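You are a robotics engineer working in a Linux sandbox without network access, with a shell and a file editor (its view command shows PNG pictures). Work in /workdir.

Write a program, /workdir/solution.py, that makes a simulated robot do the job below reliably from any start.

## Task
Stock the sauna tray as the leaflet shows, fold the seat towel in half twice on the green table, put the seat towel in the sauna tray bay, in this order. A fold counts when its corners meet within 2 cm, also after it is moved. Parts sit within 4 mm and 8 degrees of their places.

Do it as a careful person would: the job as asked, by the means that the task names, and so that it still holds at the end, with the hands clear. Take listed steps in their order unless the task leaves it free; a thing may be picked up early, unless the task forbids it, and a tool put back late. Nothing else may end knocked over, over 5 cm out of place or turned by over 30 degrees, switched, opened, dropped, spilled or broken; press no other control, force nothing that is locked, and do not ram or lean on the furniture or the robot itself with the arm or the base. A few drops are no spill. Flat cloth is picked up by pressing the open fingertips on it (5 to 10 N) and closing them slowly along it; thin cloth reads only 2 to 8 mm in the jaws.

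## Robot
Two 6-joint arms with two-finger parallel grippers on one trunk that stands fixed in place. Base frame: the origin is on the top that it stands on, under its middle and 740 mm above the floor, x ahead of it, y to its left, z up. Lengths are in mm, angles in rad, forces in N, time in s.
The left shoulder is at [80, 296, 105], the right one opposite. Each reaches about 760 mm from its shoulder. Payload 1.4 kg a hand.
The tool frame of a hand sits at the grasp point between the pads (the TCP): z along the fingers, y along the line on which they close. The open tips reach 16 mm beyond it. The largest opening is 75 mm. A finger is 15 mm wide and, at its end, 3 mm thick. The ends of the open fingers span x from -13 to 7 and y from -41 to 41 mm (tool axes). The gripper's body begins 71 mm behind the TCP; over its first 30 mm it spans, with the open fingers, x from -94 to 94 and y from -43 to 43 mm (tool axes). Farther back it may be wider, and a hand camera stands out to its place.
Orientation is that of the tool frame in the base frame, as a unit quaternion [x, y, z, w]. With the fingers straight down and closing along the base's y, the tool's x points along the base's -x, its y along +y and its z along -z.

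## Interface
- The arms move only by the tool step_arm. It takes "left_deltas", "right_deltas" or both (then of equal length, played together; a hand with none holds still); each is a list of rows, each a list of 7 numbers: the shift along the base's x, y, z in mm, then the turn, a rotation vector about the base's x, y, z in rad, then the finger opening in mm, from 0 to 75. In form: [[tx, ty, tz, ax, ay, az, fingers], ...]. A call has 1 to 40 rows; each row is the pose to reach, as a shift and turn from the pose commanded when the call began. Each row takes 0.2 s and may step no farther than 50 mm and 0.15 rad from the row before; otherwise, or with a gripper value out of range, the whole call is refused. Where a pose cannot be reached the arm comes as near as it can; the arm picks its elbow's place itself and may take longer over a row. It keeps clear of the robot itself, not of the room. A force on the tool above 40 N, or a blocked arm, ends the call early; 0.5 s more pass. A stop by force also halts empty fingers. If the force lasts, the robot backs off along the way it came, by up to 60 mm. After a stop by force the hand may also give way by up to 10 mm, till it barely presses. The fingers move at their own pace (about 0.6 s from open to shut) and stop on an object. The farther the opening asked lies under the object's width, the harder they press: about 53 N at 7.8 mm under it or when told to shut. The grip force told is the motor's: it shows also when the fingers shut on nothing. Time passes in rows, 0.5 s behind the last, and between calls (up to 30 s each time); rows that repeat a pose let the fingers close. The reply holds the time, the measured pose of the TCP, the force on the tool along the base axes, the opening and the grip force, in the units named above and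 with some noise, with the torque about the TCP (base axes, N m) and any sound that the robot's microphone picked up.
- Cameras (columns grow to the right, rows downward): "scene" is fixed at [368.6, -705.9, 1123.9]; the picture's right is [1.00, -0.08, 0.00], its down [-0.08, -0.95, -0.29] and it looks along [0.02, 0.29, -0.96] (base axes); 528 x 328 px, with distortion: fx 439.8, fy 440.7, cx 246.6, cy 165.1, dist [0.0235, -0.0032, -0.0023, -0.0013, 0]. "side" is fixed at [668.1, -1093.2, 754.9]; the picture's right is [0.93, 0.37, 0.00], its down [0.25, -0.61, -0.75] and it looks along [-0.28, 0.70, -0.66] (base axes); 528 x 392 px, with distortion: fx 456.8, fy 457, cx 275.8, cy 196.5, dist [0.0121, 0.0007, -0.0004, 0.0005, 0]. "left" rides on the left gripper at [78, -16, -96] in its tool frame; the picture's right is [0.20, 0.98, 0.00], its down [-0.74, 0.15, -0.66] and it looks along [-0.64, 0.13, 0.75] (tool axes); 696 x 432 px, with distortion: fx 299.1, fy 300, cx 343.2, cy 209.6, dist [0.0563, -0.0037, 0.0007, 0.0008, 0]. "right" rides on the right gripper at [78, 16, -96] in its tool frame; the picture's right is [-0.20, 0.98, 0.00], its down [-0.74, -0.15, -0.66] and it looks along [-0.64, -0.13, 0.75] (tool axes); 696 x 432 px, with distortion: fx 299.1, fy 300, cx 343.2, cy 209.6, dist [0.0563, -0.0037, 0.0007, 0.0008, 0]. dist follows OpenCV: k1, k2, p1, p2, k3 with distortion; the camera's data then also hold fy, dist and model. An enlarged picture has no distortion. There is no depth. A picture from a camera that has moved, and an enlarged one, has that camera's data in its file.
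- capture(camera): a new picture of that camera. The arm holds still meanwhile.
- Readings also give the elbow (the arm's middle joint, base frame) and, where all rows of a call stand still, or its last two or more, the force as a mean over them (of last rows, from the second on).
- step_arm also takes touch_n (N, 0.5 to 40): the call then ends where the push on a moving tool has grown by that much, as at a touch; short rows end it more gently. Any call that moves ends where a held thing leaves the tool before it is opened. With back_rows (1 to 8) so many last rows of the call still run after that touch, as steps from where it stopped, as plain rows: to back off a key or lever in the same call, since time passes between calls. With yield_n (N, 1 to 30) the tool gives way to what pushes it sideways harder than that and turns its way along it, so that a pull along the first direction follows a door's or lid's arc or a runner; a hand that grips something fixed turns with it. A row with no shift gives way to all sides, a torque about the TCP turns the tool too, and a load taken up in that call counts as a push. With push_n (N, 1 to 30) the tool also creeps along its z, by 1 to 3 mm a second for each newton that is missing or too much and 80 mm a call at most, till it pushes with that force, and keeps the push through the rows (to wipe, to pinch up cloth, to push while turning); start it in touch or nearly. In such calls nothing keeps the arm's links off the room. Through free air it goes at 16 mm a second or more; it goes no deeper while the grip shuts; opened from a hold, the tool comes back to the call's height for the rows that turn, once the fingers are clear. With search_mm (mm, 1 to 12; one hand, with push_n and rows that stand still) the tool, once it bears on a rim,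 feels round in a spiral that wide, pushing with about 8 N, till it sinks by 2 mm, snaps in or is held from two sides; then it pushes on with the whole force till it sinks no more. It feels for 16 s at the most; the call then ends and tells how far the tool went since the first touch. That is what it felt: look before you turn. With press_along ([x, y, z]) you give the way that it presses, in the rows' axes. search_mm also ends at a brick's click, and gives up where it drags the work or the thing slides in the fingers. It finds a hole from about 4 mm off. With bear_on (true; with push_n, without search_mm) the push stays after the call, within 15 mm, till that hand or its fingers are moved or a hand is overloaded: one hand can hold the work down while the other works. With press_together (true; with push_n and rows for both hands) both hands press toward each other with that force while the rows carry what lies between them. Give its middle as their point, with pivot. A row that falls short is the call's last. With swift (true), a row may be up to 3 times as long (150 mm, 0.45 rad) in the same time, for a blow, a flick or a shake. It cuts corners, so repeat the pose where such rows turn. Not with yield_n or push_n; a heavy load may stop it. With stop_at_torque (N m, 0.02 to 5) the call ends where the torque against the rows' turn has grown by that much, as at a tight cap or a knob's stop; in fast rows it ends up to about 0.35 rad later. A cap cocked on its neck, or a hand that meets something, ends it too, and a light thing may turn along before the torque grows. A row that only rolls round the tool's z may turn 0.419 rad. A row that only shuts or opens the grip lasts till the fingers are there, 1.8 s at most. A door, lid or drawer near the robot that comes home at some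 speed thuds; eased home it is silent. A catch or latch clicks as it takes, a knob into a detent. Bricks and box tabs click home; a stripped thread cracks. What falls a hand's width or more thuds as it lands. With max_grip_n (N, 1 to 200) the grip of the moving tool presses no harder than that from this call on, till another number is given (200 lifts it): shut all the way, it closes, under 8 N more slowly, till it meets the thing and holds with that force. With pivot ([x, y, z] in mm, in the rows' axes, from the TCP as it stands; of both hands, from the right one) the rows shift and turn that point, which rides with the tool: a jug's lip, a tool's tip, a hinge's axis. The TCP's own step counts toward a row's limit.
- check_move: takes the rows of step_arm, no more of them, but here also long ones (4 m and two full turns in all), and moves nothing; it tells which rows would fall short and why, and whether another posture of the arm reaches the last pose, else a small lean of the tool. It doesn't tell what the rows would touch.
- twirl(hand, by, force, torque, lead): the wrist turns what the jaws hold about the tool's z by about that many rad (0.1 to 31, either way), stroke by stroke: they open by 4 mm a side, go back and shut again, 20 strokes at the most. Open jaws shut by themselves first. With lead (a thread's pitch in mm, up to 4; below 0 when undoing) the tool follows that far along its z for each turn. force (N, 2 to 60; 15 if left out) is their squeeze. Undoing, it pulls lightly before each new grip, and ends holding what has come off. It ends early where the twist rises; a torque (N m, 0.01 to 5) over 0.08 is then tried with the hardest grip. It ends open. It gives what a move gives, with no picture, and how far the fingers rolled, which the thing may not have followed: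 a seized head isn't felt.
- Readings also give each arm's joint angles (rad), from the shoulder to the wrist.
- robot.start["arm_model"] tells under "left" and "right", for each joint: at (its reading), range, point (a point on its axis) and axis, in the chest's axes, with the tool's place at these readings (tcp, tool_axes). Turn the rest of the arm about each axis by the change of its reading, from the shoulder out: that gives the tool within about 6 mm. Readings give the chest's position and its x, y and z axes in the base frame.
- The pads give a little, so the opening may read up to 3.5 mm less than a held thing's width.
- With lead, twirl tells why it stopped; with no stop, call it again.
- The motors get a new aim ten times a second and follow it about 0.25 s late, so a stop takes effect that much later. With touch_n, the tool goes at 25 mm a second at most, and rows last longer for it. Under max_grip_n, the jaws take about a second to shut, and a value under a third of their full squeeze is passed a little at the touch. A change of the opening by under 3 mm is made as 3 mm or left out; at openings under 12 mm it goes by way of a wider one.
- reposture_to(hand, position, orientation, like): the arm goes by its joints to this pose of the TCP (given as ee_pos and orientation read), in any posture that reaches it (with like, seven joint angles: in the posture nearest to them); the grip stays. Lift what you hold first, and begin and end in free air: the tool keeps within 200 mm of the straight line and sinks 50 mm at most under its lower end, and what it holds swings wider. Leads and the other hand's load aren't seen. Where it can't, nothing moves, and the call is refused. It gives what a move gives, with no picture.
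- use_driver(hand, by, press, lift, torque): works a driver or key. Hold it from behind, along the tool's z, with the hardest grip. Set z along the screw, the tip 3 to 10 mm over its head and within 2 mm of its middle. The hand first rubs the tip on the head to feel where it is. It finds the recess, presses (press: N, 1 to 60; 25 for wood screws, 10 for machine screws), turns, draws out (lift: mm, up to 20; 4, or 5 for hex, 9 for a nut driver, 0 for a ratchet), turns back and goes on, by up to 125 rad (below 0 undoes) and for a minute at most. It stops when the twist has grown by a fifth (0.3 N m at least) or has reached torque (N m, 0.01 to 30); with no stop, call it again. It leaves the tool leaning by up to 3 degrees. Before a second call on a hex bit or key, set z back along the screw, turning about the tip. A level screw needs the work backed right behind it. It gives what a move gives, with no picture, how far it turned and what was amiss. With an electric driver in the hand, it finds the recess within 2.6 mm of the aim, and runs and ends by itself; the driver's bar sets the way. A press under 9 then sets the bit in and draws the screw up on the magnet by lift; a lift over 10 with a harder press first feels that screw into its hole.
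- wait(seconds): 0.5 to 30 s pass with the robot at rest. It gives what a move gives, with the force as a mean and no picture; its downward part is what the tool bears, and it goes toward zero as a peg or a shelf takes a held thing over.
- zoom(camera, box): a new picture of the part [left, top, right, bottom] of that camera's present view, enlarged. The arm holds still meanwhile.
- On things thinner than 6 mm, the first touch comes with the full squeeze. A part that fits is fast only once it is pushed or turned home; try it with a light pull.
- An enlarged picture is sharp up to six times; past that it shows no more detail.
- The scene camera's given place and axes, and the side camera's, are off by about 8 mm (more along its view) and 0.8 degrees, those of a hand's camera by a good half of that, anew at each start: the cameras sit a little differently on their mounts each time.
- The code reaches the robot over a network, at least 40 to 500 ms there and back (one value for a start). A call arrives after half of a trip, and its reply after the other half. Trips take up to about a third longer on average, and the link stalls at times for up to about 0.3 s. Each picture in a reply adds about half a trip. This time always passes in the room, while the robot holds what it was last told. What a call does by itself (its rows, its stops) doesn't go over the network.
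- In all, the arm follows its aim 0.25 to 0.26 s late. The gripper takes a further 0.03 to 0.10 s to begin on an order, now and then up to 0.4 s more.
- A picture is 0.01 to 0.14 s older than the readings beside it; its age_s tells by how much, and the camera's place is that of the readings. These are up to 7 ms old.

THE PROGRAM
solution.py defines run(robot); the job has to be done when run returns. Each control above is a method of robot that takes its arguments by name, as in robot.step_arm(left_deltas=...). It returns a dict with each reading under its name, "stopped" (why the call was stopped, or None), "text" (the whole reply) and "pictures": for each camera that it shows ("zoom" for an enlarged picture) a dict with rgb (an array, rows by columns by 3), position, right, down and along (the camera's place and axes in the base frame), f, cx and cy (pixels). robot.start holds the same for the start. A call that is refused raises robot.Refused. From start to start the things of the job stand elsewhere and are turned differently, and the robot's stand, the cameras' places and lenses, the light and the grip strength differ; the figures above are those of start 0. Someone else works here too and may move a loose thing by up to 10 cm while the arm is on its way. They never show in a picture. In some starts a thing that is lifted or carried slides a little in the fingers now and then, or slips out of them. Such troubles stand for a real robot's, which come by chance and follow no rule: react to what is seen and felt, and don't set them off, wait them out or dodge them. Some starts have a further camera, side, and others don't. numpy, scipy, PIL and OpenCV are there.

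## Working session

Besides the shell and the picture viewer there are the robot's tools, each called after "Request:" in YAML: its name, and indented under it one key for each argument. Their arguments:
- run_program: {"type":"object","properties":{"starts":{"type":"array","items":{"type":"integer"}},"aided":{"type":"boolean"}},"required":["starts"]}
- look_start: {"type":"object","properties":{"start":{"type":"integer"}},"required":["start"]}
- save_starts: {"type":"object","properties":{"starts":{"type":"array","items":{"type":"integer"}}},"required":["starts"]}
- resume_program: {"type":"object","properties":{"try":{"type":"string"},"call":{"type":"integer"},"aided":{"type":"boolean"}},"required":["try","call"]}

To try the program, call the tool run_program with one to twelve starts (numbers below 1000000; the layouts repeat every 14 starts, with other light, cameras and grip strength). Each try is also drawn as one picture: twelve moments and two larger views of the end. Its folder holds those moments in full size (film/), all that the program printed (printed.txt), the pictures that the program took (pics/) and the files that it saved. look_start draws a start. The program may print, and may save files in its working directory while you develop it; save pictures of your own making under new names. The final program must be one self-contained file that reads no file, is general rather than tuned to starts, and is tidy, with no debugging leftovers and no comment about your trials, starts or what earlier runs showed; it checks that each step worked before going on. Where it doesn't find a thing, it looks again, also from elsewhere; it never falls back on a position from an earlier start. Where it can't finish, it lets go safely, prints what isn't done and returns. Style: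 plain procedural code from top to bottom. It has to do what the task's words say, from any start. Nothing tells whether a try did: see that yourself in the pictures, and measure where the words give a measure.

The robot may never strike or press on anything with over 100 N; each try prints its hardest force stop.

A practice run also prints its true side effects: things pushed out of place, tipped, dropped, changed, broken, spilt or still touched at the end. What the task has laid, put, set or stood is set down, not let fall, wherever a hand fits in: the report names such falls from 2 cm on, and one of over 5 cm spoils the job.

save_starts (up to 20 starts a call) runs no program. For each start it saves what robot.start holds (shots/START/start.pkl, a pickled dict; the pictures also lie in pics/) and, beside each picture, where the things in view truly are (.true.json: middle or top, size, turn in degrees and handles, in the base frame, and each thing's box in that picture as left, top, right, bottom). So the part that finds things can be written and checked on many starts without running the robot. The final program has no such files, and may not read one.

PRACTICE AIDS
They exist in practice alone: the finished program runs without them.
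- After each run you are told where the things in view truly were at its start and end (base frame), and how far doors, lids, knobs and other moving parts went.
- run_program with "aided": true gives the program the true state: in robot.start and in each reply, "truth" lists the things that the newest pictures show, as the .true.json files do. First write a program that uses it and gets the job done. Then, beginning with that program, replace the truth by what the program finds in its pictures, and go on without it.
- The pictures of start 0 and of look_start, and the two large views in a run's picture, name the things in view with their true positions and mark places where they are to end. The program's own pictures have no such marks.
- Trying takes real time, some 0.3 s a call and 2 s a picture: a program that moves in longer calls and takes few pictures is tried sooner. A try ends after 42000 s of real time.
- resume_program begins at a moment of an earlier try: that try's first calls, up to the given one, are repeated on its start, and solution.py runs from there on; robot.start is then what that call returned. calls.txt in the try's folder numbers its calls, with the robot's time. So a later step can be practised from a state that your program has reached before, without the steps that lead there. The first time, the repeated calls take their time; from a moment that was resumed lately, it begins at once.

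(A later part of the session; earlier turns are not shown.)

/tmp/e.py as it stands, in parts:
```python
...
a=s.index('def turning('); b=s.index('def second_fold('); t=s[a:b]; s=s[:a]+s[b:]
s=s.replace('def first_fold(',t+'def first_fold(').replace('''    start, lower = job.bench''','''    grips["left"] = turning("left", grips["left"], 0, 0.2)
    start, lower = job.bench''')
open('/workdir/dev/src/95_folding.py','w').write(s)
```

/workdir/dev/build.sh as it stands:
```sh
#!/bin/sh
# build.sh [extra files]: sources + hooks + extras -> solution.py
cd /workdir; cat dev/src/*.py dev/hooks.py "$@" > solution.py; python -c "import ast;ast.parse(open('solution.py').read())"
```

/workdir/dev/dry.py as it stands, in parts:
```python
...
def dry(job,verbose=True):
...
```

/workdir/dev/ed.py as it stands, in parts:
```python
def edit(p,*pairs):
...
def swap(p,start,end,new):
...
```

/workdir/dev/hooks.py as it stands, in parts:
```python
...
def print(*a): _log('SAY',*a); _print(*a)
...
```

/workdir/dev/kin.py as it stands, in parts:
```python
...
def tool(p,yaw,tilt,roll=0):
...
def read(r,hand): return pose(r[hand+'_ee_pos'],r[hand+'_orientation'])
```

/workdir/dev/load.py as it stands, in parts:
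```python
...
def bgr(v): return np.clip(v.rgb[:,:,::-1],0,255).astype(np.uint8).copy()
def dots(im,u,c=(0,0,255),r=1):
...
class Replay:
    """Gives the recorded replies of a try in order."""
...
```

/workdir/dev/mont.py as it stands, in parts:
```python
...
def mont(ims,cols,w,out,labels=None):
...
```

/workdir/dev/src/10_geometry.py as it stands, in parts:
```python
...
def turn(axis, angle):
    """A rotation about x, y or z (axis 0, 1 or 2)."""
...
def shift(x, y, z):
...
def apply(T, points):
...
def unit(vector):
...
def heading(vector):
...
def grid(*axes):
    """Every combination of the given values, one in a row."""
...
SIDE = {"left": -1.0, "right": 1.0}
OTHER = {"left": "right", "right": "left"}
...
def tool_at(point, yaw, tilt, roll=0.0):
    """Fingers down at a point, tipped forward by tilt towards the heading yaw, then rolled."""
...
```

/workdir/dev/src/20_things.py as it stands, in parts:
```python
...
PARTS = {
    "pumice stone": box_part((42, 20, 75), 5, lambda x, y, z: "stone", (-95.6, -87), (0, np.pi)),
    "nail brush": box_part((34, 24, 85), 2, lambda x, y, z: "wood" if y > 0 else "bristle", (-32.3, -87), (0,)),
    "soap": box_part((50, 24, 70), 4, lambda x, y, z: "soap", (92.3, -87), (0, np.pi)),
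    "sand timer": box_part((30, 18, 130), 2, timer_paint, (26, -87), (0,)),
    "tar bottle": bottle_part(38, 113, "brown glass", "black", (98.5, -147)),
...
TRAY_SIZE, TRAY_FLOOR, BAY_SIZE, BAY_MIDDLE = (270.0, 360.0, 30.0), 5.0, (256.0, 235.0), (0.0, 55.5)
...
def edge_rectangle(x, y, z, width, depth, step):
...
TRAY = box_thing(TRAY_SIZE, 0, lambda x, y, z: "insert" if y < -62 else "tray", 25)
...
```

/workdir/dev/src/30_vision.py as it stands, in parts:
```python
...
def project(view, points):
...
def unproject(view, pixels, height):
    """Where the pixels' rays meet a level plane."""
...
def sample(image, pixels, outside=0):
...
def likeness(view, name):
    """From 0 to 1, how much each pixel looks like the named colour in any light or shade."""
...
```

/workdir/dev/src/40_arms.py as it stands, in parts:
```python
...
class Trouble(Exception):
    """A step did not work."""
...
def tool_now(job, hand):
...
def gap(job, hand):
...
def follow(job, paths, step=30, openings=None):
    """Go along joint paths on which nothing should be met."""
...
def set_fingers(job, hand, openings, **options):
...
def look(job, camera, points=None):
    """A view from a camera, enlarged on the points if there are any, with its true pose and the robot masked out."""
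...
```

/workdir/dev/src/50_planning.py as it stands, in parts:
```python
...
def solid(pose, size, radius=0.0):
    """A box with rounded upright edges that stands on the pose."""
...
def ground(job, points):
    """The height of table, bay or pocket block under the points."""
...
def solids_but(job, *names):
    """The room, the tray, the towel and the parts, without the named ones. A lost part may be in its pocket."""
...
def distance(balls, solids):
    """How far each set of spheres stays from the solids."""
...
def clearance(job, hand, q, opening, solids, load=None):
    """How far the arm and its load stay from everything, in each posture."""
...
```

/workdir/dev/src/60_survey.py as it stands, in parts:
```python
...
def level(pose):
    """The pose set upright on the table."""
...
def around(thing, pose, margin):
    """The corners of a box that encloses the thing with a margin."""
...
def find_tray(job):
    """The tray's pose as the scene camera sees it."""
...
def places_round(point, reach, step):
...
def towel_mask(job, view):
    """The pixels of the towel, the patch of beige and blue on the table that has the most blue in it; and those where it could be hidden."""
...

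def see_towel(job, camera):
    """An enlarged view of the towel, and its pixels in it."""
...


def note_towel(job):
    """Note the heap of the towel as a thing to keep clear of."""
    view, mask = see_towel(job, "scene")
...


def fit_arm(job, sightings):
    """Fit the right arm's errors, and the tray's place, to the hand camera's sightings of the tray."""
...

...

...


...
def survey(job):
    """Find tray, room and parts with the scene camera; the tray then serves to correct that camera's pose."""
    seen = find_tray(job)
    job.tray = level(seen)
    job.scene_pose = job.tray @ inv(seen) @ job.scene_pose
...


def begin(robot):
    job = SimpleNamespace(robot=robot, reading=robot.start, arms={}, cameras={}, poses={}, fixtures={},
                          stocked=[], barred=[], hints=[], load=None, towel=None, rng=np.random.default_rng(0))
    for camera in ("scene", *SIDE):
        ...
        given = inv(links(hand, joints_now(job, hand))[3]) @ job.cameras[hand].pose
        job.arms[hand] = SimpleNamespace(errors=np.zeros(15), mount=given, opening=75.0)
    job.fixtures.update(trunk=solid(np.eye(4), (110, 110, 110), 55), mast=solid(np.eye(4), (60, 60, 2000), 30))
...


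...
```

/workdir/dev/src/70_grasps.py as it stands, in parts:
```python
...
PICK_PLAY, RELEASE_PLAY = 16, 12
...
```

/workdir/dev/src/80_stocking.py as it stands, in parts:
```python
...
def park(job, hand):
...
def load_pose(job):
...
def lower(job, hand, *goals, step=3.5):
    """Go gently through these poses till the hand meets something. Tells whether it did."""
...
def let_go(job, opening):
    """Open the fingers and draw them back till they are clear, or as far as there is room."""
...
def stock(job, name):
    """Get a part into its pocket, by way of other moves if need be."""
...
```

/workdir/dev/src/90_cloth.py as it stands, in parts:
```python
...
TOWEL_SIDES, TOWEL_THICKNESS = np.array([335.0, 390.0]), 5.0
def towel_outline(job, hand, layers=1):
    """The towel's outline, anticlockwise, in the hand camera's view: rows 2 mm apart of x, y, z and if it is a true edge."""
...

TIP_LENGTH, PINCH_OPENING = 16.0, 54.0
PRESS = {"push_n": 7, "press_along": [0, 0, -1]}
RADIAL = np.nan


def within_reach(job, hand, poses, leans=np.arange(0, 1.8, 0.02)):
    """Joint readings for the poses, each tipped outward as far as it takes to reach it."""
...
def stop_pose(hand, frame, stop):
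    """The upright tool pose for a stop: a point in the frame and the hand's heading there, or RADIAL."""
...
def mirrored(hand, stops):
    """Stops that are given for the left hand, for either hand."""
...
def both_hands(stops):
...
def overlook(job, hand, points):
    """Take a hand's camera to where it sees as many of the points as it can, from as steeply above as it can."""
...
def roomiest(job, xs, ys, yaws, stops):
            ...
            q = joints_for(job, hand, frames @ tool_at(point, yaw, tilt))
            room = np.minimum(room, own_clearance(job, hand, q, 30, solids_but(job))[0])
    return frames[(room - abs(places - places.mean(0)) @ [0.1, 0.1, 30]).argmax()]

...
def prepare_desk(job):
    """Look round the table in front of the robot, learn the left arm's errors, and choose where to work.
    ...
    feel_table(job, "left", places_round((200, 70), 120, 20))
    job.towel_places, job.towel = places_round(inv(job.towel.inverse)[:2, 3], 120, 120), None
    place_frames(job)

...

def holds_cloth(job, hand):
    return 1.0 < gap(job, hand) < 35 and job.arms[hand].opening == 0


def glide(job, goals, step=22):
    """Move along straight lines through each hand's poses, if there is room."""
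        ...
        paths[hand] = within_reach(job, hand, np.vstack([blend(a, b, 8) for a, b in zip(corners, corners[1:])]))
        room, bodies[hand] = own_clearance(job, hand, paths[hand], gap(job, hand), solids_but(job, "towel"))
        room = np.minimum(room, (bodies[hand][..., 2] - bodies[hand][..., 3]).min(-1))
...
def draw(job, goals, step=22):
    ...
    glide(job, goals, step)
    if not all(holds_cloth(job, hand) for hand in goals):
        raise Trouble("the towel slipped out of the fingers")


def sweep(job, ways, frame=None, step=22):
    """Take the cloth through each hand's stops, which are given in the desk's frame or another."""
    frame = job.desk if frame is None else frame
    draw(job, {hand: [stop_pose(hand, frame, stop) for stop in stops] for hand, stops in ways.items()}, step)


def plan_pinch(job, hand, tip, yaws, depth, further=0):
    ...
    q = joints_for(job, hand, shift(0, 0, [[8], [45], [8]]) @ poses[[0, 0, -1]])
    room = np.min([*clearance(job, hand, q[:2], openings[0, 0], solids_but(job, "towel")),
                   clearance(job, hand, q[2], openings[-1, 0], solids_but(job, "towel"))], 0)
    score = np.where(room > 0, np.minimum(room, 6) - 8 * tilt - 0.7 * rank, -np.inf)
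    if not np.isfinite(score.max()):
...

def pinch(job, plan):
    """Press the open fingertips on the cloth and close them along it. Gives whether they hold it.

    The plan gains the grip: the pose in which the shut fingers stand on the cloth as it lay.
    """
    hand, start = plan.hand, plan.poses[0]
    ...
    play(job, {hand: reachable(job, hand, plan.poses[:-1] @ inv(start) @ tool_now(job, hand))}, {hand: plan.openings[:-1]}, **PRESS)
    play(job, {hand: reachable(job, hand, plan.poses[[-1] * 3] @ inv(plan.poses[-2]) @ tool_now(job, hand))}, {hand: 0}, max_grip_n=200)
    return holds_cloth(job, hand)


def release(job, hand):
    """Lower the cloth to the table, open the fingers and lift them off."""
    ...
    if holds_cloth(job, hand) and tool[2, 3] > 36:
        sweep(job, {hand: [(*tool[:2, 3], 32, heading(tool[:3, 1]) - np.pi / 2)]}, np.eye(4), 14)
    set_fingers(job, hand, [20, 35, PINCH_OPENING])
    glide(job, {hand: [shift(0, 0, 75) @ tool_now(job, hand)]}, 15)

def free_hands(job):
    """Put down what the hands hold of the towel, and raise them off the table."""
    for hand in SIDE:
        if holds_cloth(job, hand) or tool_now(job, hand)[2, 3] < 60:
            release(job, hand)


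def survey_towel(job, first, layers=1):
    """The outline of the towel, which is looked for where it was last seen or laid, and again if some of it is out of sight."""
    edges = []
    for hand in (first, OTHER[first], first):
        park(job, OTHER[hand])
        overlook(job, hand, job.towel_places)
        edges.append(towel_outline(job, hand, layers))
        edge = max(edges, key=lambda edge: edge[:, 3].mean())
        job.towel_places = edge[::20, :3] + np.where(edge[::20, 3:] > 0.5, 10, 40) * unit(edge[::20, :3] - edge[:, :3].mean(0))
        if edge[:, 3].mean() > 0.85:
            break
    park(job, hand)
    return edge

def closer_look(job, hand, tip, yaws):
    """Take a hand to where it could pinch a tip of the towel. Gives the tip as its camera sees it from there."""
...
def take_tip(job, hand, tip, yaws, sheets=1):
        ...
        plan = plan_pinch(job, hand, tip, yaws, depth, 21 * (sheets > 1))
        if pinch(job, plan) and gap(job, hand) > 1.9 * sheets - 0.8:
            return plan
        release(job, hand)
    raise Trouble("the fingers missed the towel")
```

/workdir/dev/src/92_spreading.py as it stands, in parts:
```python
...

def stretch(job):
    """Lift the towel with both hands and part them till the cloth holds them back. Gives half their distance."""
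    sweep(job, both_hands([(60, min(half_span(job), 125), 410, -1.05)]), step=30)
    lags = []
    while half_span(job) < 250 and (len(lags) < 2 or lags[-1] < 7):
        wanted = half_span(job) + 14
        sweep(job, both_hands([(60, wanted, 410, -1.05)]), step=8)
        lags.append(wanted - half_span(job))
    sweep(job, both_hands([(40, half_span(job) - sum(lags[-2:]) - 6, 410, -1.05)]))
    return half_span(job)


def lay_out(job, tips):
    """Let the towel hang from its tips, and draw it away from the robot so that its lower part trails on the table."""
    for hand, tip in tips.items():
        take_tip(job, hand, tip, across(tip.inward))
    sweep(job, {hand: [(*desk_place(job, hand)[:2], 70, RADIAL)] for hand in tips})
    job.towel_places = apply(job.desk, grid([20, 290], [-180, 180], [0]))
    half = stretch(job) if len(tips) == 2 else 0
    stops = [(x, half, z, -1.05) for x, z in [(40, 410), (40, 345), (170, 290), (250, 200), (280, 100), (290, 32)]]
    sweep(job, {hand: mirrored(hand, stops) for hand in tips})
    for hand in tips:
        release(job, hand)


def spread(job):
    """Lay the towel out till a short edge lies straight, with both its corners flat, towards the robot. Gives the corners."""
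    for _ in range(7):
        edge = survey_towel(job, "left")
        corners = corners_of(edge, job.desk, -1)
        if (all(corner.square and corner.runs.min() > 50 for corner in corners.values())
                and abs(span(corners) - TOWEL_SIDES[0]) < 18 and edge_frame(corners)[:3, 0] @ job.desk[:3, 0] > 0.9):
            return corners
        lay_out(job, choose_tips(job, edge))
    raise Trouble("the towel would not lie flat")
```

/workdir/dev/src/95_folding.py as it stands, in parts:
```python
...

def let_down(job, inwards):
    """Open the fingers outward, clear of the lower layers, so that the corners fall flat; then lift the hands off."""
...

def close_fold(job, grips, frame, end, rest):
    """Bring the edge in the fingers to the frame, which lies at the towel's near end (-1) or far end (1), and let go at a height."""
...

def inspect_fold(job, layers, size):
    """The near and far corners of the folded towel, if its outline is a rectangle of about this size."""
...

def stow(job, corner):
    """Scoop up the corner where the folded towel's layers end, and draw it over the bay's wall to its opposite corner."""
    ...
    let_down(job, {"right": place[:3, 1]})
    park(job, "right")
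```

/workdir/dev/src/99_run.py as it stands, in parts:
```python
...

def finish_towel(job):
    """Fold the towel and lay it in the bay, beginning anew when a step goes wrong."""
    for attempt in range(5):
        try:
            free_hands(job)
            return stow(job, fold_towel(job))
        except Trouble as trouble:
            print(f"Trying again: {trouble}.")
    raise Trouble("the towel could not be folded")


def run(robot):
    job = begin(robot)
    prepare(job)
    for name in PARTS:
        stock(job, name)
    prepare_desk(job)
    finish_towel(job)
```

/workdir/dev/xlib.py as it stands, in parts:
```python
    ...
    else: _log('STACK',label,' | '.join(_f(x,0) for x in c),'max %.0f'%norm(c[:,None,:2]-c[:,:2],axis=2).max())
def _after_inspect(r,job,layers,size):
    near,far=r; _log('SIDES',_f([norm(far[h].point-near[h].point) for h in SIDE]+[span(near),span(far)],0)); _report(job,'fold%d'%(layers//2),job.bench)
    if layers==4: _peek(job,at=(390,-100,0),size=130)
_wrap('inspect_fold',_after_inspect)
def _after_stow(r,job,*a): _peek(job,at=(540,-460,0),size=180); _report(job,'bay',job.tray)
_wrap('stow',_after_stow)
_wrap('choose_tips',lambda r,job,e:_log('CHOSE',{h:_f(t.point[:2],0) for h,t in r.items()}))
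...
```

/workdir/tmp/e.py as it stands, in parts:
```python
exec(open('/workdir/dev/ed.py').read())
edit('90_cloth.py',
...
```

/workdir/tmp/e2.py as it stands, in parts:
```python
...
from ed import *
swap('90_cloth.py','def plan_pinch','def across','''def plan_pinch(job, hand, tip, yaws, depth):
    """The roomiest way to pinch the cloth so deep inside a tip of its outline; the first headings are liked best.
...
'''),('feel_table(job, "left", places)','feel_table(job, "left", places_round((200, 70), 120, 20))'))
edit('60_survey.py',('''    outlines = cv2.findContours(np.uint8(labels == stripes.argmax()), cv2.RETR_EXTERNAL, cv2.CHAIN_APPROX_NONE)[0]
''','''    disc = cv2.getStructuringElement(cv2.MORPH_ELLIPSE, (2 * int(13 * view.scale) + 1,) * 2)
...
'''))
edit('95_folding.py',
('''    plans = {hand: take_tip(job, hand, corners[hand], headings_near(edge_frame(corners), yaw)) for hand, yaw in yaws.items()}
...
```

```bash
cd /workdir; cat dev/t36.py; cat > /tmp/e1.py <<'E'
exec(open('/workdir/dev/ed.py').read())
# ---- survey: the towel's rectangle from the scene camera
swap('60_survey.py','def see_towel(job, camera):','def fit_arm(','''def find_towel(job):
    """The towel as the scene camera sees it, as a solid; the corners of that are where the hands look for it."""
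    view = look(job, "scene")
    points = unproject(view, np.argwhere(towel_mask(job, view)[0])[:, ::-1], 0)
    view = look(job, "scene", grid(*zip(points.min(0) - [70, 70, 0], points.max(0) + [70, 70, 0])))
    points = unproject(view, np.argwhere(towel_mask(job, view)[0])[:, ::-1], 20)
    (x, y), size, degrees = cv2.minAreaRect(np.float32(points[:, :2]))
    pose = shift(x, y, 0) @ turn(2, np.radians(degrees))
    job.towel_places = apply(pose, grid([-1, 1], [-1, 1], [0]) * [size[0] / 2 + 15, size[1] / 2 + 15, 0])
    return solid(pose, (size[0] - 15, size[1] - 15, 50), min(size) / 2 - 8)


''')
edit('60_survey.py',('    note_towel(job)\n','    job.towel = find_towel(job)\n'),
 ('load=None, towel=None, rng','load=None, towel=None, folds=0, rng'))
edit('90_cloth.py',
 ('''    job.towel_places, job.towel = places_round(inv(job.towel.inverse)[:2, 3], 120, 120), None
''','''    job.towel = None
'''),
 ('''    room = np.min([*clearance(job, hand, q[:2], openings[0, 0], solids_but(job, "towel")),
                   clearance(job, hand, q[2], openings[-1, 0], solids_but(job, "towel"))], 0)
''','''    room = np.min([clearance(job, hand, postures, opening, solids_but(job))
                   for postures, opening in zip(q, [openings[0, 0], 75, openings[-1, 0]])], 0)
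'''),
 ('solids_but(job, "towel")','solids_but(job)'),
 ('''def holds_cloth(job, hand):
    return 1.0 < gap(job, hand) < 35 and job.arms[hand].opening == 0
''','''def holds_cloth(job, hand, sheets=1):
    return LEAST_GAP[sheets] < gap(job, hand) < 35 and job.arms[hand].opening == 0
'''),
 ('RADIAL = np.nan\n','RADIAL = np.nan\n# The least opening that the shut fingers read with so many sheets of the towel between them.\nLEAST_GAP = {1: 1.0, 2: 3.0, 4: 8.6}\n'),
 ('''    if not all(holds_cloth(job, hand) for hand in goals):
''','''    if not all(holds_cloth(job, hand, job.arms[hand].sheets) for hand in goals):
'''),
 ('''    """Press the open fingertips on the cloth and close them along it. Gives whether they hold it.
''','''    """Press the open fingertips on the cloth and close them along it.
'''),
 ('''{hand: 0}, max_grip_n=200)
    return holds_cloth(job, hand)
''','''{hand: 0}, max_grip_n=200)
'''),
 ('''        if pinch(job, plan) and gap(job, hand) > 1.9 * sheets - 0.8:
            return plan
''','''        pinch(job, plan)
        if holds_cloth(job, hand, sheets):
            job.arms[hand].sheets = sheets
            return plan
'''),
 ('''        sweep(job, {hand: [(*tool[:2, 3], 32, heading(tool[:3, 1]) - np.pi / 2)]}, np.eye(4), 14)
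''','''        glide(job, {hand: [tool_at([*tool[:2, 3], 32], heading(tool[:3, 1]) - np.pi / 2, 0)]}, 14)
'''),
 ('''def sweep(job, ways, frame=None, step=22):
    """Take the cloth through each hand's stops, which are given in the desk's frame or another."""
    frame = job.desk if frame is None else frame
    draw(job, {hand: [stop_pose(hand, frame, stop) for stop in stops] for hand, stops in ways.items()}, step)
''','''def sweep(job, ways, step=22):
    """Take the cloth through each hand's stops, which are given in the desk's frame."""
    draw(job, {hand: [stop_pose(hand, job.desk, stop) for stop in stops] for hand, stops in ways.items()}, step)
'''))
swap('90_cloth.py','def survey_towel(','def closer_look(','''def towel_views(job, first, layers=1):
    """Outlines of the towel from the hands' cameras in turn; it is looked for where it was last seen or laid."""
    for hand in (first, OTHER[first]) * 2:
        park(job, OTHER[hand])
        overlook(job, hand, job.towel_places)
        edge = towel_outline(job, hand, layers)
        job.towel_places = edge[::20, :3] + np.where(edge[::20, 3:] > 0.5, 15, 45) * unit(edge[::20, :3] - edge[:, :3].mean(0))
        park(job, hand)
        yield edge


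''')
# move let_down to the cloth file
s=open('/workdir/dev/src/95_folding.py').read(); a=s.index('def let_down('); b=s.index('def close_fold(')
ld=s[a:b]; open('/workdir/dev/src/95_folding.py','w').write(s[:a]+s[b:])
edit('90_cloth.py',('def release(job, hand):',ld+'def release(job, hand):'))
swap('92_spreading.py','def stretch(',None,'''def stretch(job):
    """Lift the towel with both hands and part them till the cloth holds them back. Gives half their distance."""
    sweep(job, both_hands([(60, min(half_span(job), 125), 410, -1.05)]), 30)
    lags = []
    while half_span(job) < 250 and (len(lags) < 2 or lags[-1] < 7):
        wanted = half_span(job) + 14
        sweep(job, both_hands([(60, wanted, 410, -1.05)]), 8)
        lags.append(wanted - half_span(job))
    sweep(job, both_hands([(60, half_span(job) - sum(lags[-2:]) - 6, 410, -1.05)]))
    return half_span(job)


def lay_out(job, tips):
    """Let the towel hang from its tips, and draw it away from the robot so that its lower part trails on the table.

    The length for which there is no room goes into a pleat, and the held edge comes to lie flat beyond that.
    """
    for hand, tip in tips.items():
        take_tip(job, hand, tip, across(tip.inward))
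    sweep(job, {hand: [(*desk_place(job, hand)[:2], 70, RADIAL)] for hand in tips})
    job.towel_places = apply(job.desk, grid([20, 310], [-180, 180], [0]))
    half = stretch(job) if len(tips) == 2 else 0
    stops = [(x, half, z, -1.05) for x, z in [(60, 410), (60, 345), (190, 290), (275, 215), (205, 90), (225, 50), (290, 34)]]
    sweep(job, {hand: mirrored(hand, stops) for hand in tips})
    let_down(job, {hand: job.desk[:3, :3] @ [-1, SIDE[hand], 0] for hand in tips})


def whole_outline(job):
    """The towel's outline, from the first view that shows nearly all of it, or else from the best."""
    edges = []
    for edge in towel_views(job, "left"):
        edges.append(edge)
        if edge[:, 3].mean() > 0.8:
            break
    return max(edges, key=lambda edge: edge[:, 3].mean())


def spread(job):
    """Lay the towel out till a short edge lies straight, with both its corners flat, towards the robot. Gives the corners."""
    edge = whole_outline(job)
    for _ in range(7):
        lay_out(job, choose_tips(job, edge))
        edge = whole_outline(job)
        corners = corners_of(edge, job.desk, -1)
        if (all(corner.square and corner.runs.min() > 50 for corner in corners.values())
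                and abs(span(corners) - TOWEL_SIDES[0]) < 18 and edge_frame(corners)[:3, 0] @ job.desk[:3, 0] > 0.9):
            return corners
    raise Trouble("the towel would not lie flat")
''')
swap('95_folding.py','def inspect_fold(','def stow(','''def inspect_fold(job):
    """The near and far corners of the folded towel, each from its best view, if they make a rectangle of the right size."""
    near, far = {}, {}
    for edge in towel_views(job, "right", 2 * job.folds):
        for corners, end in ((near, -1), (far, 1)):
            for hand, corner in corners_of(edge, job.bench, end).items():
                corners[hand] = max(corners.get(hand, corner), corner, key=lambda corner: corner.merit)
        sides = np.array([[norm(far[hand].point - near[hand].point) for hand in SIDE], [span(near), span(far)]])
        if abs(sides.T - TOWEL_SIDES / [job.folds, 2]).max() < 24:
            return near, far
    job.folds = 0
    raise Trouble("the fold is not even")


def fold_towel(job):
    """Make the folds that the towel still lacks. Gives the corner at which its own corners meet."""
    if job.folds == 0:
        first_fold(job, spread(job))
        job.folds = 1
    if job.folds == 1:
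        second_fold(job, *inspect_fold(job))
        job.folds = 2
    return inspect_fold(job)[1]["right"]


''')
E
python /tmp/e1.py; grep -n "see_towel\|note_towel\|survey_towel\|\"towel\"" dev/src/*.py; cat dev/src/70_grasps.py | grep -n "towel"
```

```text
exec(open('/workdir/dev/dry.py').read())
import copy
base=Replay('035_start2').job(370)
def glide(job, goals, step=22):
    paths, bodies = {}, {hand: np.vstack(body_now(job, hand))[None, ::2] for hand in SIDE}; out=[]
    for hand, poses in goals.items():
        corners = [tool_now(job, hand), *poses]
        paths[hand] = within_reach(job, hand, np.vstack([blend(a, b, 8) for a, b in zip(corners, corners[1:])]))
        room, body = own_clearance(job, hand, paths[hand], 10, solids_but(job, "towel")); bodies[hand]=body[:,::2]
        T=true_links(job,hand,np.nan_to_num(paths[hand]))[3][8::9]
        out.append(hand[0]+str(room.reshape(-1,9).min(1).round().astype(int))+' lean'+str(np.degrees(np.arccos(-T[:,2,2])).astype(int))+str(T[-1,:3,3].round())+'h%.0f'%np.degrees(heading(-T[-1,:3,0])))
    print('  ',*out,'pair',apart(bodies['left'],bodies['right']).reshape(-1,9).min(1).round().astype(int))
    follow(job,paths,step)
def towel_outline(job,hand,layers=1):
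    held=all(holds_cloth(job,h) for h in SIDE)
    if layers==4: return rect(job.bench@shift(165,97,0),170,195,4)
    if layers==2: return rect(job.bench@shift(0,97,0),335,195,2)
    return rect(job.bench@shift(167,0,0)@turn(2,np.pi/2),190,335,1) if held else rect(job.desk@shift(30,0,0),230,335,1)
V=len(sys.argv)>1
job=copy.copy(base); job.arms=copy.deepcopy(base.arms); dry(job,V); job.towel=None
t=time.time(); place_frames(job); print(time.time()-t,job.leaflet[:2,3],[(T[:2,3],heading(T[:3,0])) for T in (job.desk,job.bench)])
job.towel_places=places_round((250,-100),120,120)
_pp=plan_pinch
def plan_pinch(*a):
    p=_pp(*a); T=p.poses[0]; print("plan",p.hand,T[:3,3].round(),"h%.0f tilt %.2f score %.1f"%(np.degrees(heading(-T[:3,0])),-np.arcsin(T[2,0]),p.score)); return p
job.dry_gap=2.3
c=spread(job); first_fold(job,c); print('second'); job.dry_gap=4.3
n,f,s=inspect_fold(job,2,0); print(s)
second_fold(job,n,f)
```

```bash
cd /workdir; python - <<'E'
exec(open('/workdir/dev/load.py').read())
ims=[]
for run,n in [('058_start2',495),('057_start2',504)]:
    R=Replay(run); v=R.view(n); im=bgr(v); c=v.colour
    ims+=[im,cv2.cvtColor(np.uint8(255*likeness(v,'tray')),cv2.COLOR_GRAY2BGR),cv2.cvtColor(np.uint8(np.clip(128+200*(c[...,1]-c[...,0]+0.4),0,255)),cv2.COLOR_GRAY2BGR)]
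mont(ims,3,480,'/workdir/tmp/m.png',['a']*6)
E
```

```text
(no output)
```

View /workdir/tmp/m.png

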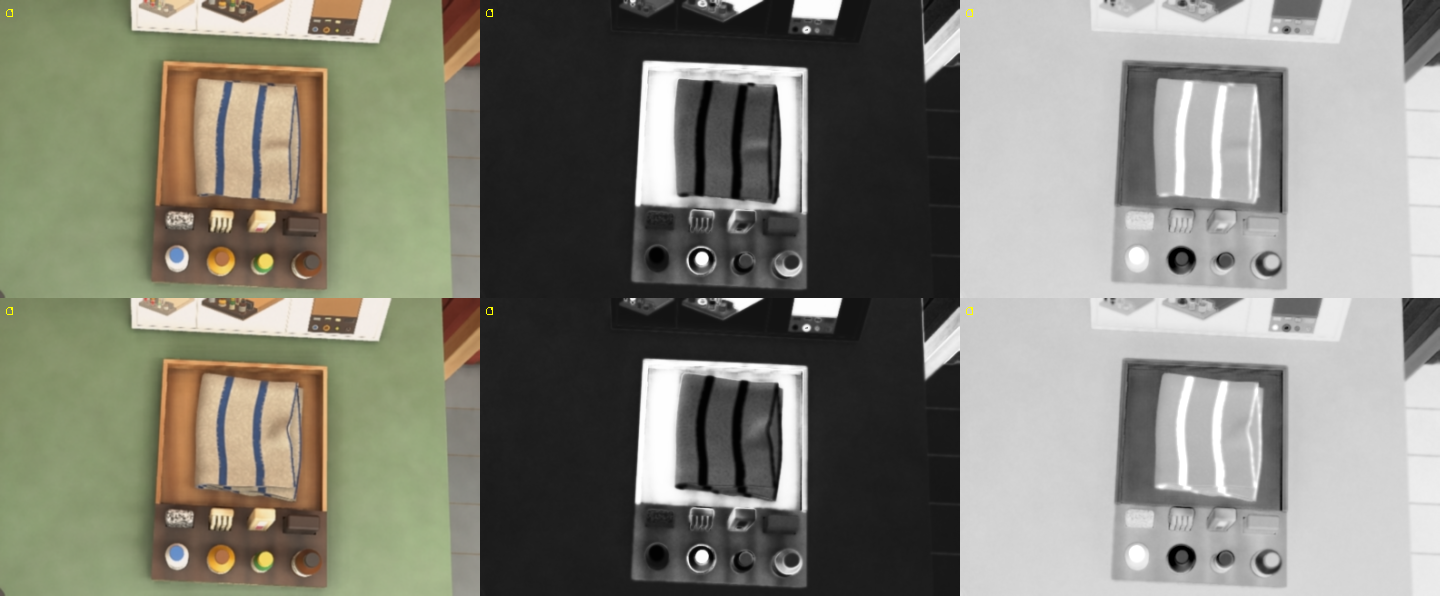

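```bash
cd /workdir; cat > /tmp/e2.py <<'E'
exec(open('/workdir/dev/ed.py').read())
edit('90_cloth.py',('4: 8.6}','4: 8.3}'))
swap('90_cloth.py','def free_hands(','def towel_views(','')
edit('60_survey.py',('mount=given, opening=75.0)','mount=given, opening=75.0, sheets=1)'))
edit('92_spreading.py',('''def lay_out(job, tips):
    """Let the towel hang from its tips, and draw''','''def lay_out(job, hands):
    """Let the towel hang from the hands, and draw'''),
('''    for hand, tip in tips.items():
        take_tip(job, hand, tip, across(tip.inward))
    sweep(job, {hand: [(*desk_place(job, hand)[:2], 70, RADIAL)] for hand in tips})
''','''    sweep(job, {hand: [(*desk_place(job, hand)[:2], max(desk_place(job, hand)[2], 80), RADIAL)] for hand in hands})
'''),('if len(tips) == 2 else 0','if len(hands) == 2 else 0'),('mirrored(hand, stops) for hand in tips}','mirrored(hand, stops) for hand in hands}'),
('[-1, SIDE[hand], 0] for hand in tips}','[-1, SIDE[hand], 0] for hand in hands}'),
('''        lay_out(job, choose_tips(job, edge))
''','''        tips = choose_tips(job, edge)
        for hand, tip in tips.items():
            take_tip(job, hand, tip, across(tip.inward))
        lay_out(job, tips)
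'''),
('def whole_outline(','''def free_hands(job):
    """Lay down what the hands have lifted of the towel, let go of it, and park the arms."""
    lifting = [hand for hand in SIDE if holds_cloth(job, hand) and tool_now(job, hand)[2, 3] > 45]
    for hand in SIDE:
        job.arms[hand].sheets = 1
        if hand not in lifting:
            release(job, hand)
    if lifting:
        with suppress(Trouble):
            for hand in set(SIDE) - set(lifting):
                park(job, hand)
            lay_out(job, lifting)
    for hand in lifting:
        release(job, hand)
    for hand in SIDE:
        park(job, hand)


def whole_outline('''))
swap('90_cloth.py','def release(','def towel_views(','''def release(job, hand):
    """Lower any cloth in the fingers to the table, open them and lift them off."""
    tool = tool_now(job, hand)
    if holds_cloth(job, hand) and tool[2, 3] > 45:
        with suppress(Trouble):
            glide(job, {hand: [tool_at([*tool[:2, 3], 32 + ground(job, tool[:3, 3])], heading(tool[:3, 1]) - np.pi / 2, 0)]}, 14)
    if job.arms[hand].opening < 20:
        set_fingers(job, hand, [20, 30, 40])
    if tool_now(job, hand)[2, 3] < 80:
        follow(job, {hand: within_reach(job, hand, shift(0, 0, np.arange(0, 76, 15)) @ tool_now(job, hand))}, 15)


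''')
edit('90_cloth.py',('TIP_LENGTH, PINCH_OPENING = 16.0, 54.0','TIP_LENGTH = 16.0'))
edit('95_folding.py',('''    park(job, "right")
''','''    park(job, "right")
    check_bay(job)
'''),('def stow(','''def check_bay(job):
    """See that the towel covers as much of the bay as it should when folded, and leaves the walls free."""
    view = look(job, "scene", around(TRAY, job.tray, 40))
    cloth = np.float32(view.colour[..., 1] - view.colour[..., 0] > -0.42)
    floor = grid(*np.outer(BAY_SIZE, np.linspace(-0.49, 0.49, 40)), [20]) + [*BAY_MIDDLE, 0]
    rim = edge_rectangle(*BAY_MIDDLE, TRAY_SIZE[2], *np.add(BAY_SIZE, 4), 5)[:, :3]
    covered, overhung = (sample(cloth, project(view, apply(job.tray, points))).mean() for points in (floor, rim[rim[:, 1] > -50]))
    if abs(covered - PACKET.prod() / np.prod(BAY_SIZE)) > 0.13 or overhung > 0.15:
        raise Trouble("the towel does not lie squarely in the bay")


def stow('''))
swap('99_run.py','def finish_towel(',None,'''def finish_towel(job):
    """Fold the towel and lay it in the bay. When a step goes wrong, go on from how the towel then lies."""
    troubles = []
    while True:
        try:
            free_hands(job)
            find_towel(job)
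            return stow(job, fold_towel(job))
        except Trouble as trouble:
            troubles.append(str(trouble))
            if len(troubles) > 9 or troubles.count(str(trouble)) > 3:
                raise
            print(f"Trying again: {trouble}.")


def give_up(job, trouble):
    """Put down what the hands hold, take them out of the way, and tell what is left to do."""
    with suppress(Trouble):
        if job.load:
            lower(job, "right", shift(0, 0, -load_pose(job)[2, 3] - 30) @ tool_now(job, "right"))
            let_go(job, job.load.width + PICK_PLAY)
        free_hands(job)
    undone = [f"the {name} is not stocked" for name in PARTS if name not in job.stocked]
    undone += ["the towel is not folded twice"] * (job.folds < 2) + ["the towel is not laid in the bay"]
    print(f"Stopped because {trouble}. Not done: {'; '.join(undone)}.")


def run(robot):
    job = begin(robot)
    try:
        prepare(job)
        for name in PARTS:
            stock(job, name)
        prepare_desk(job)
        finish_towel(job)
        print("The tray is stocked, and the folded towel lies in its bay.")
    except Trouble as trouble:
        give_up(job, trouble)
''')
E
python /tmp/e2.py; grep -n "PINCH_OPENING" dev/src/*.py
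cat > dev/t60.py <<'E'
exec(open('/workdir/dev/dry.py').read())
for run,n in [('058_start2',495),('057_start2',504),('056_start2',503)]:
    R=Replay(run); job=R.job(n); v=R.view(n)
    cloth = np.float32(v.colour[..., 1] - v.colour[..., 0] > -0.42)
    floor = grid(*np.outer(BAY_SIZE, np.linspace(-0.49, 0.49, 40)), [20]) + [*BAY_MIDDLE, 0]
    rim = edge_rectangle(*BAY_MIDDLE, TRAY_SIZE[2], *np.add(BAY_SIZE, 4), 5)[:, :3]
    print([sample(cloth, project(v, apply(job.tray, points))).mean() for points in (floor, rim[rim[:, 1] > -50])],PACKET.prod() / np.prod(BAY_SIZE))
R=Replay('060_start2'); job=R.job(344); dry(job)
for h in SIDE: job.arms[h].sheets=1; job.arms[h].opening=0
print(job.desk[:2,3],heading(job.desk[:3,0]),job.bench[:2,3],heading(job.bench[:3,0]))
def stretch(job):
    sweep(job, both_hands([(60, 155, 410, -1.05)])); return 155
_sw=sweep
def sweep(job,ways,step=22):
    for i in range(len(ways['left'])): _sw(job,{h:w[i:i+1] for h,w in ways.items()})
lay_out(job,SIDE)
E
python dev/t60.py
```

```text
[np.float32(0.5932587), np.float32(0.33472377)] 0.5429271941489362
[np.float32(0.57850283), np.float32(0.33265206)] 0.5429271941489362
[np.float32(0.5704321), np.float32(0.33714426)] 0.5429271941489362
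[ 160. -120.] 0.2 [127. -85.] -0.44000000000000006
30 l [271. -22.  80.] lean 0 room 101 | r [ 241. -242.   80.] lean 0 room 18 pair 39
22 l [188.  44. 410.] lean 53 room 33 | r [ 250. -260.  410.] lean 60 room 34 pair 42
2 l [188.  44. 410.] lean 53 room 43 | r [ 250. -260.  410.] lean 60 room 37 pair 221
5 l [188.  44. 345.] lean 39 room 35 | r [ 250. -260.  345.] lean 47 room 33 pair 192
7 l [315.  70. 290.] lean 29 room 34 | r [ 377. -234.  290.] lean 29 room 32 pair 158
6 l [399.  87. 215.] lean 17 room 33 | r [ 460. -217.  215.] lean 18 room 33 pair 137
7 l [330.  73.  90.] lean 0 room 60 | r [ 392. -231.   90.] lean 0 room 54 pair 114
3 l [350.  77.  50.] lean 0 room 122 | r [ 411. -227.   50.] lean 0 room 88 pair 114
4 l [413.  90.  34.] lean 0 room 63 | r [ 475. -214.   34.] lean 0 room 23 pair 116
4 l [428. 103.  37.] lean 0 room 40 | r [ 494. -221.   37.] lean 0 room 11 pair 123
6 l [428. 103. 107.] lean nan room 40 | r [ 494. -221.  107.] lean 5 room 16 pair 137<string>:13: RuntimeWarning: invalid value encountered in arccos
```

```bash
cd /workdir; python - <<'E'
exec(open('/workdir/dev/load.py').read())
ims=[]
for run,n in [('058_start2',495),('057_start2',504),('056_start2',503)]:
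    R=Replay(run); job=R.job(n); v=R.view(n)
    cloth = np.float32(v.colour[..., 1] - v.colour[..., 0] > -0.42)
    rim = edge_rectangle(*BAY_MIDDLE, TRAY_SIZE[2], *np.add(BAY_SIZE, 4), 5)[:, :3]
    print(sample(cv2.erode(cloth,np.ones((9,9))), project(v, apply(job.tray, rim[rim[:, 1] > -50]))).mean(), v.scale)
    im=cv2.cvtColor(np.uint8(255*cloth),cv2.COLOR_GRAY2BGR); dots(im,project(v, apply(job.tray, rim[rim[:, 1] > -50]))); ims.append(im)
mont(ims,3,480,'/workdir/tmp/m.png',['a']*6)
E
```

```text
0.0 0.6629745145767426
0.0 0.6629745145767426
0.0 0.6629745145767426
```

View /workdir/tmp/m.png

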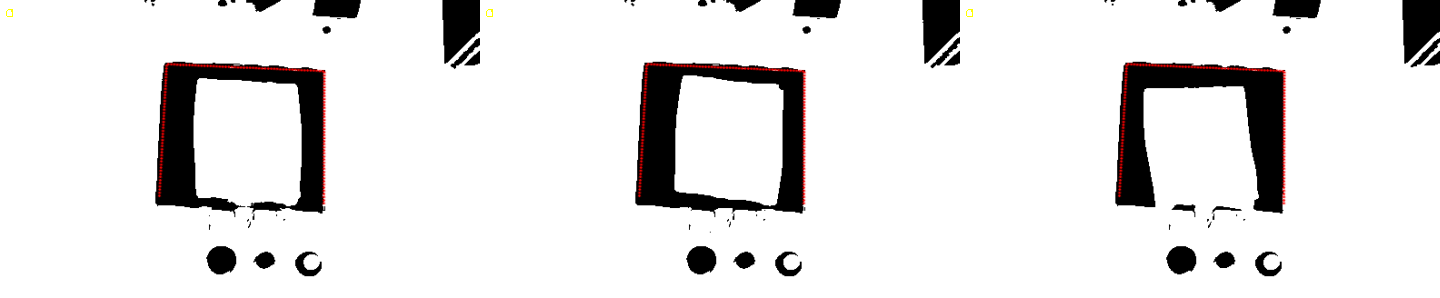

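```bash
cd /workdir; cat > /tmp/e3.py <<'E'
exec(open('/workdir/dev/ed.py').read())
edit('95_folding.py',('''    covered, overhung = (sample(cloth, project(view, apply(job.tray, points))).mean() for points in (floor, rim[rim[:, 1] > -50]))
''','''    covered = sample(cloth, project(view, apply(job.tray, floor))).mean()
    overhung = sample(cv2.erode(cloth, np.ones((7, 7))), project(view, apply(job.tray, rim[rim[:, 1] > -50]))).mean()
'''))
edit('60_survey.py',('''    seen = find_tray(job)
    job.tray = level(seen)''','''    job.poses, job.arms["right"].errors = {}, np.zeros(15)
    seen = find_tray(job)
    job.tray = level(seen)'''))
swap('99_run.py','def finish_towel(','def give_up(','''def finish_towel(job):
    """Fold the towel and lay it in the bay, going on from however it lies."""
    free_hands(job)
    find_towel(job)
    stow(job, fold_towel(job))


def persist(job, step, tries):
    """Do a step, and begin it again when it goes wrong."""
    for _ in range(tries - 1):
        try:
            return step(job)
        except Trouble as trouble:
            print(f"Trying again: {trouble}.")
    step(job)


''')
edit('99_run.py',('        prepare(job)\n','        persist(job, prepare, 3)\n'),('        prepare_desk(job)\n        finish_towel(job)\n','        persist(job, prepare_desk, 3)\n        persist(job, finish_towel, 10)\n'))
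edit('/workdir/dev/xlib.py',('def _after_inspect(r,job,layers,size):\n','def _after_inspect(r,job):\n    layers=2*job.folds\n'),
("def _after_stow(r,job,*a): _peek(job,at=(540,-460,0),size=180); _report(job,'bay',job.tray)\n_wrap('stow',_after_stow)","def _after_stow(job,*a): _peek(job,at=(540,-460,0),size=180); _report(job,'bay',job.tray)\n_wrap('check_bay',before=_after_stow)"))
s=open('/workdir/dev/xlib.py').read()+'''
_persist=persist
def persist(job,step,tries): return _persist(job,step,min(tries,4))
'''
open('/workdir/dev/xlib.py','w').write(s)
E
python /tmp/e3.py; sh dev/build.sh dev/xlib.py; python -m pyflakes solution.py 2>/dev/null | head; cat dev/gm.py
```

```text
exec(open('/workdir/dev/load.py').read())
import re
R=Replay(sys.argv[1]); pat=re.compile(sys.argv[2] if len(sys.argv)>2 else ' (TOOK|GRIP|PEEK)')
A=open(R.folder+'/log.txt').readlines()
print(''.join(l.split(' TRUE')[0].rstrip()[:150]+'\n' for l in A if re.search(' (TOOK|GRIP|STACK|SIDES|CRASH|SAY|CHOSE|STRETCH)',l)))
ims=[];ns=[int(l.split()[0]) for l in A if pat.search(l)]
for n in ns:
    v=R.view(n); im=bgr(v)
    try: dots(im,project(v,np.array(R.truth(n)['seat towel']['own_corners'])),r=4)
    except Exception: pass
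    ims.append(im)
mont(ims,4,400,'/workdir/tmp/m.png',list(map(str,ns)))
```

```bash
cd /workdir; cat > dev/names.py <<'E'
# undefined and unused top-level names
import ast,builtins,glob,collections
src=''.join(open(f).read() for f in sorted(glob.glob('/workdir/dev/src/*.py'))); T=ast.parse(src)
top=collections.Counter()
for n in T.body:
    if isinstance(n,(ast.FunctionDef,ast.ClassDef)): top[n.name]+=1
    elif isinstance(n,(ast.Import,ast.ImportFrom)): top.update((a.asname or a.name).split('.')[0] for a in n.names)
    else: top.update(x.id for x in ast.walk(n) if isinstance(x,ast.Name) and isinstance(x.ctx,ast.Store))
used=set()
for n in T.body:
    loc={x.id for x in ast.walk(n) if isinstance(x,ast.Name) and not isinstance(x.ctx,ast.Load)}|{x.arg for x in ast.walk(n) if isinstance(x,ast.arg)}|{x.name for x in ast.walk(n) if isinstance(x,(ast.FunctionDef,ast.ExceptHandler))}
    loads={x.id for x in ast.walk(n) if isinstance(x,ast.Name) and isinstance(x.ctx,ast.Load)}
    for i in loads:
        used.add(i)
        if i not in loc and i not in top and not hasattr(builtins,i): print('undefined',i,'in',getattr(n,'name',n.lineno))
    if isinstance(n,ast.FunctionDef):
        for i in loc-loads-{n.name,'_'}: print('unused local',i,'in',n.name)
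print('unused',[n for n in top if n not in used],'twice',[n for n,c in top.items() if c>1],'lines',src.count('\n'))
E
python dev/names.py
```

```text
unused ['run'] twice [] lines 2282
```

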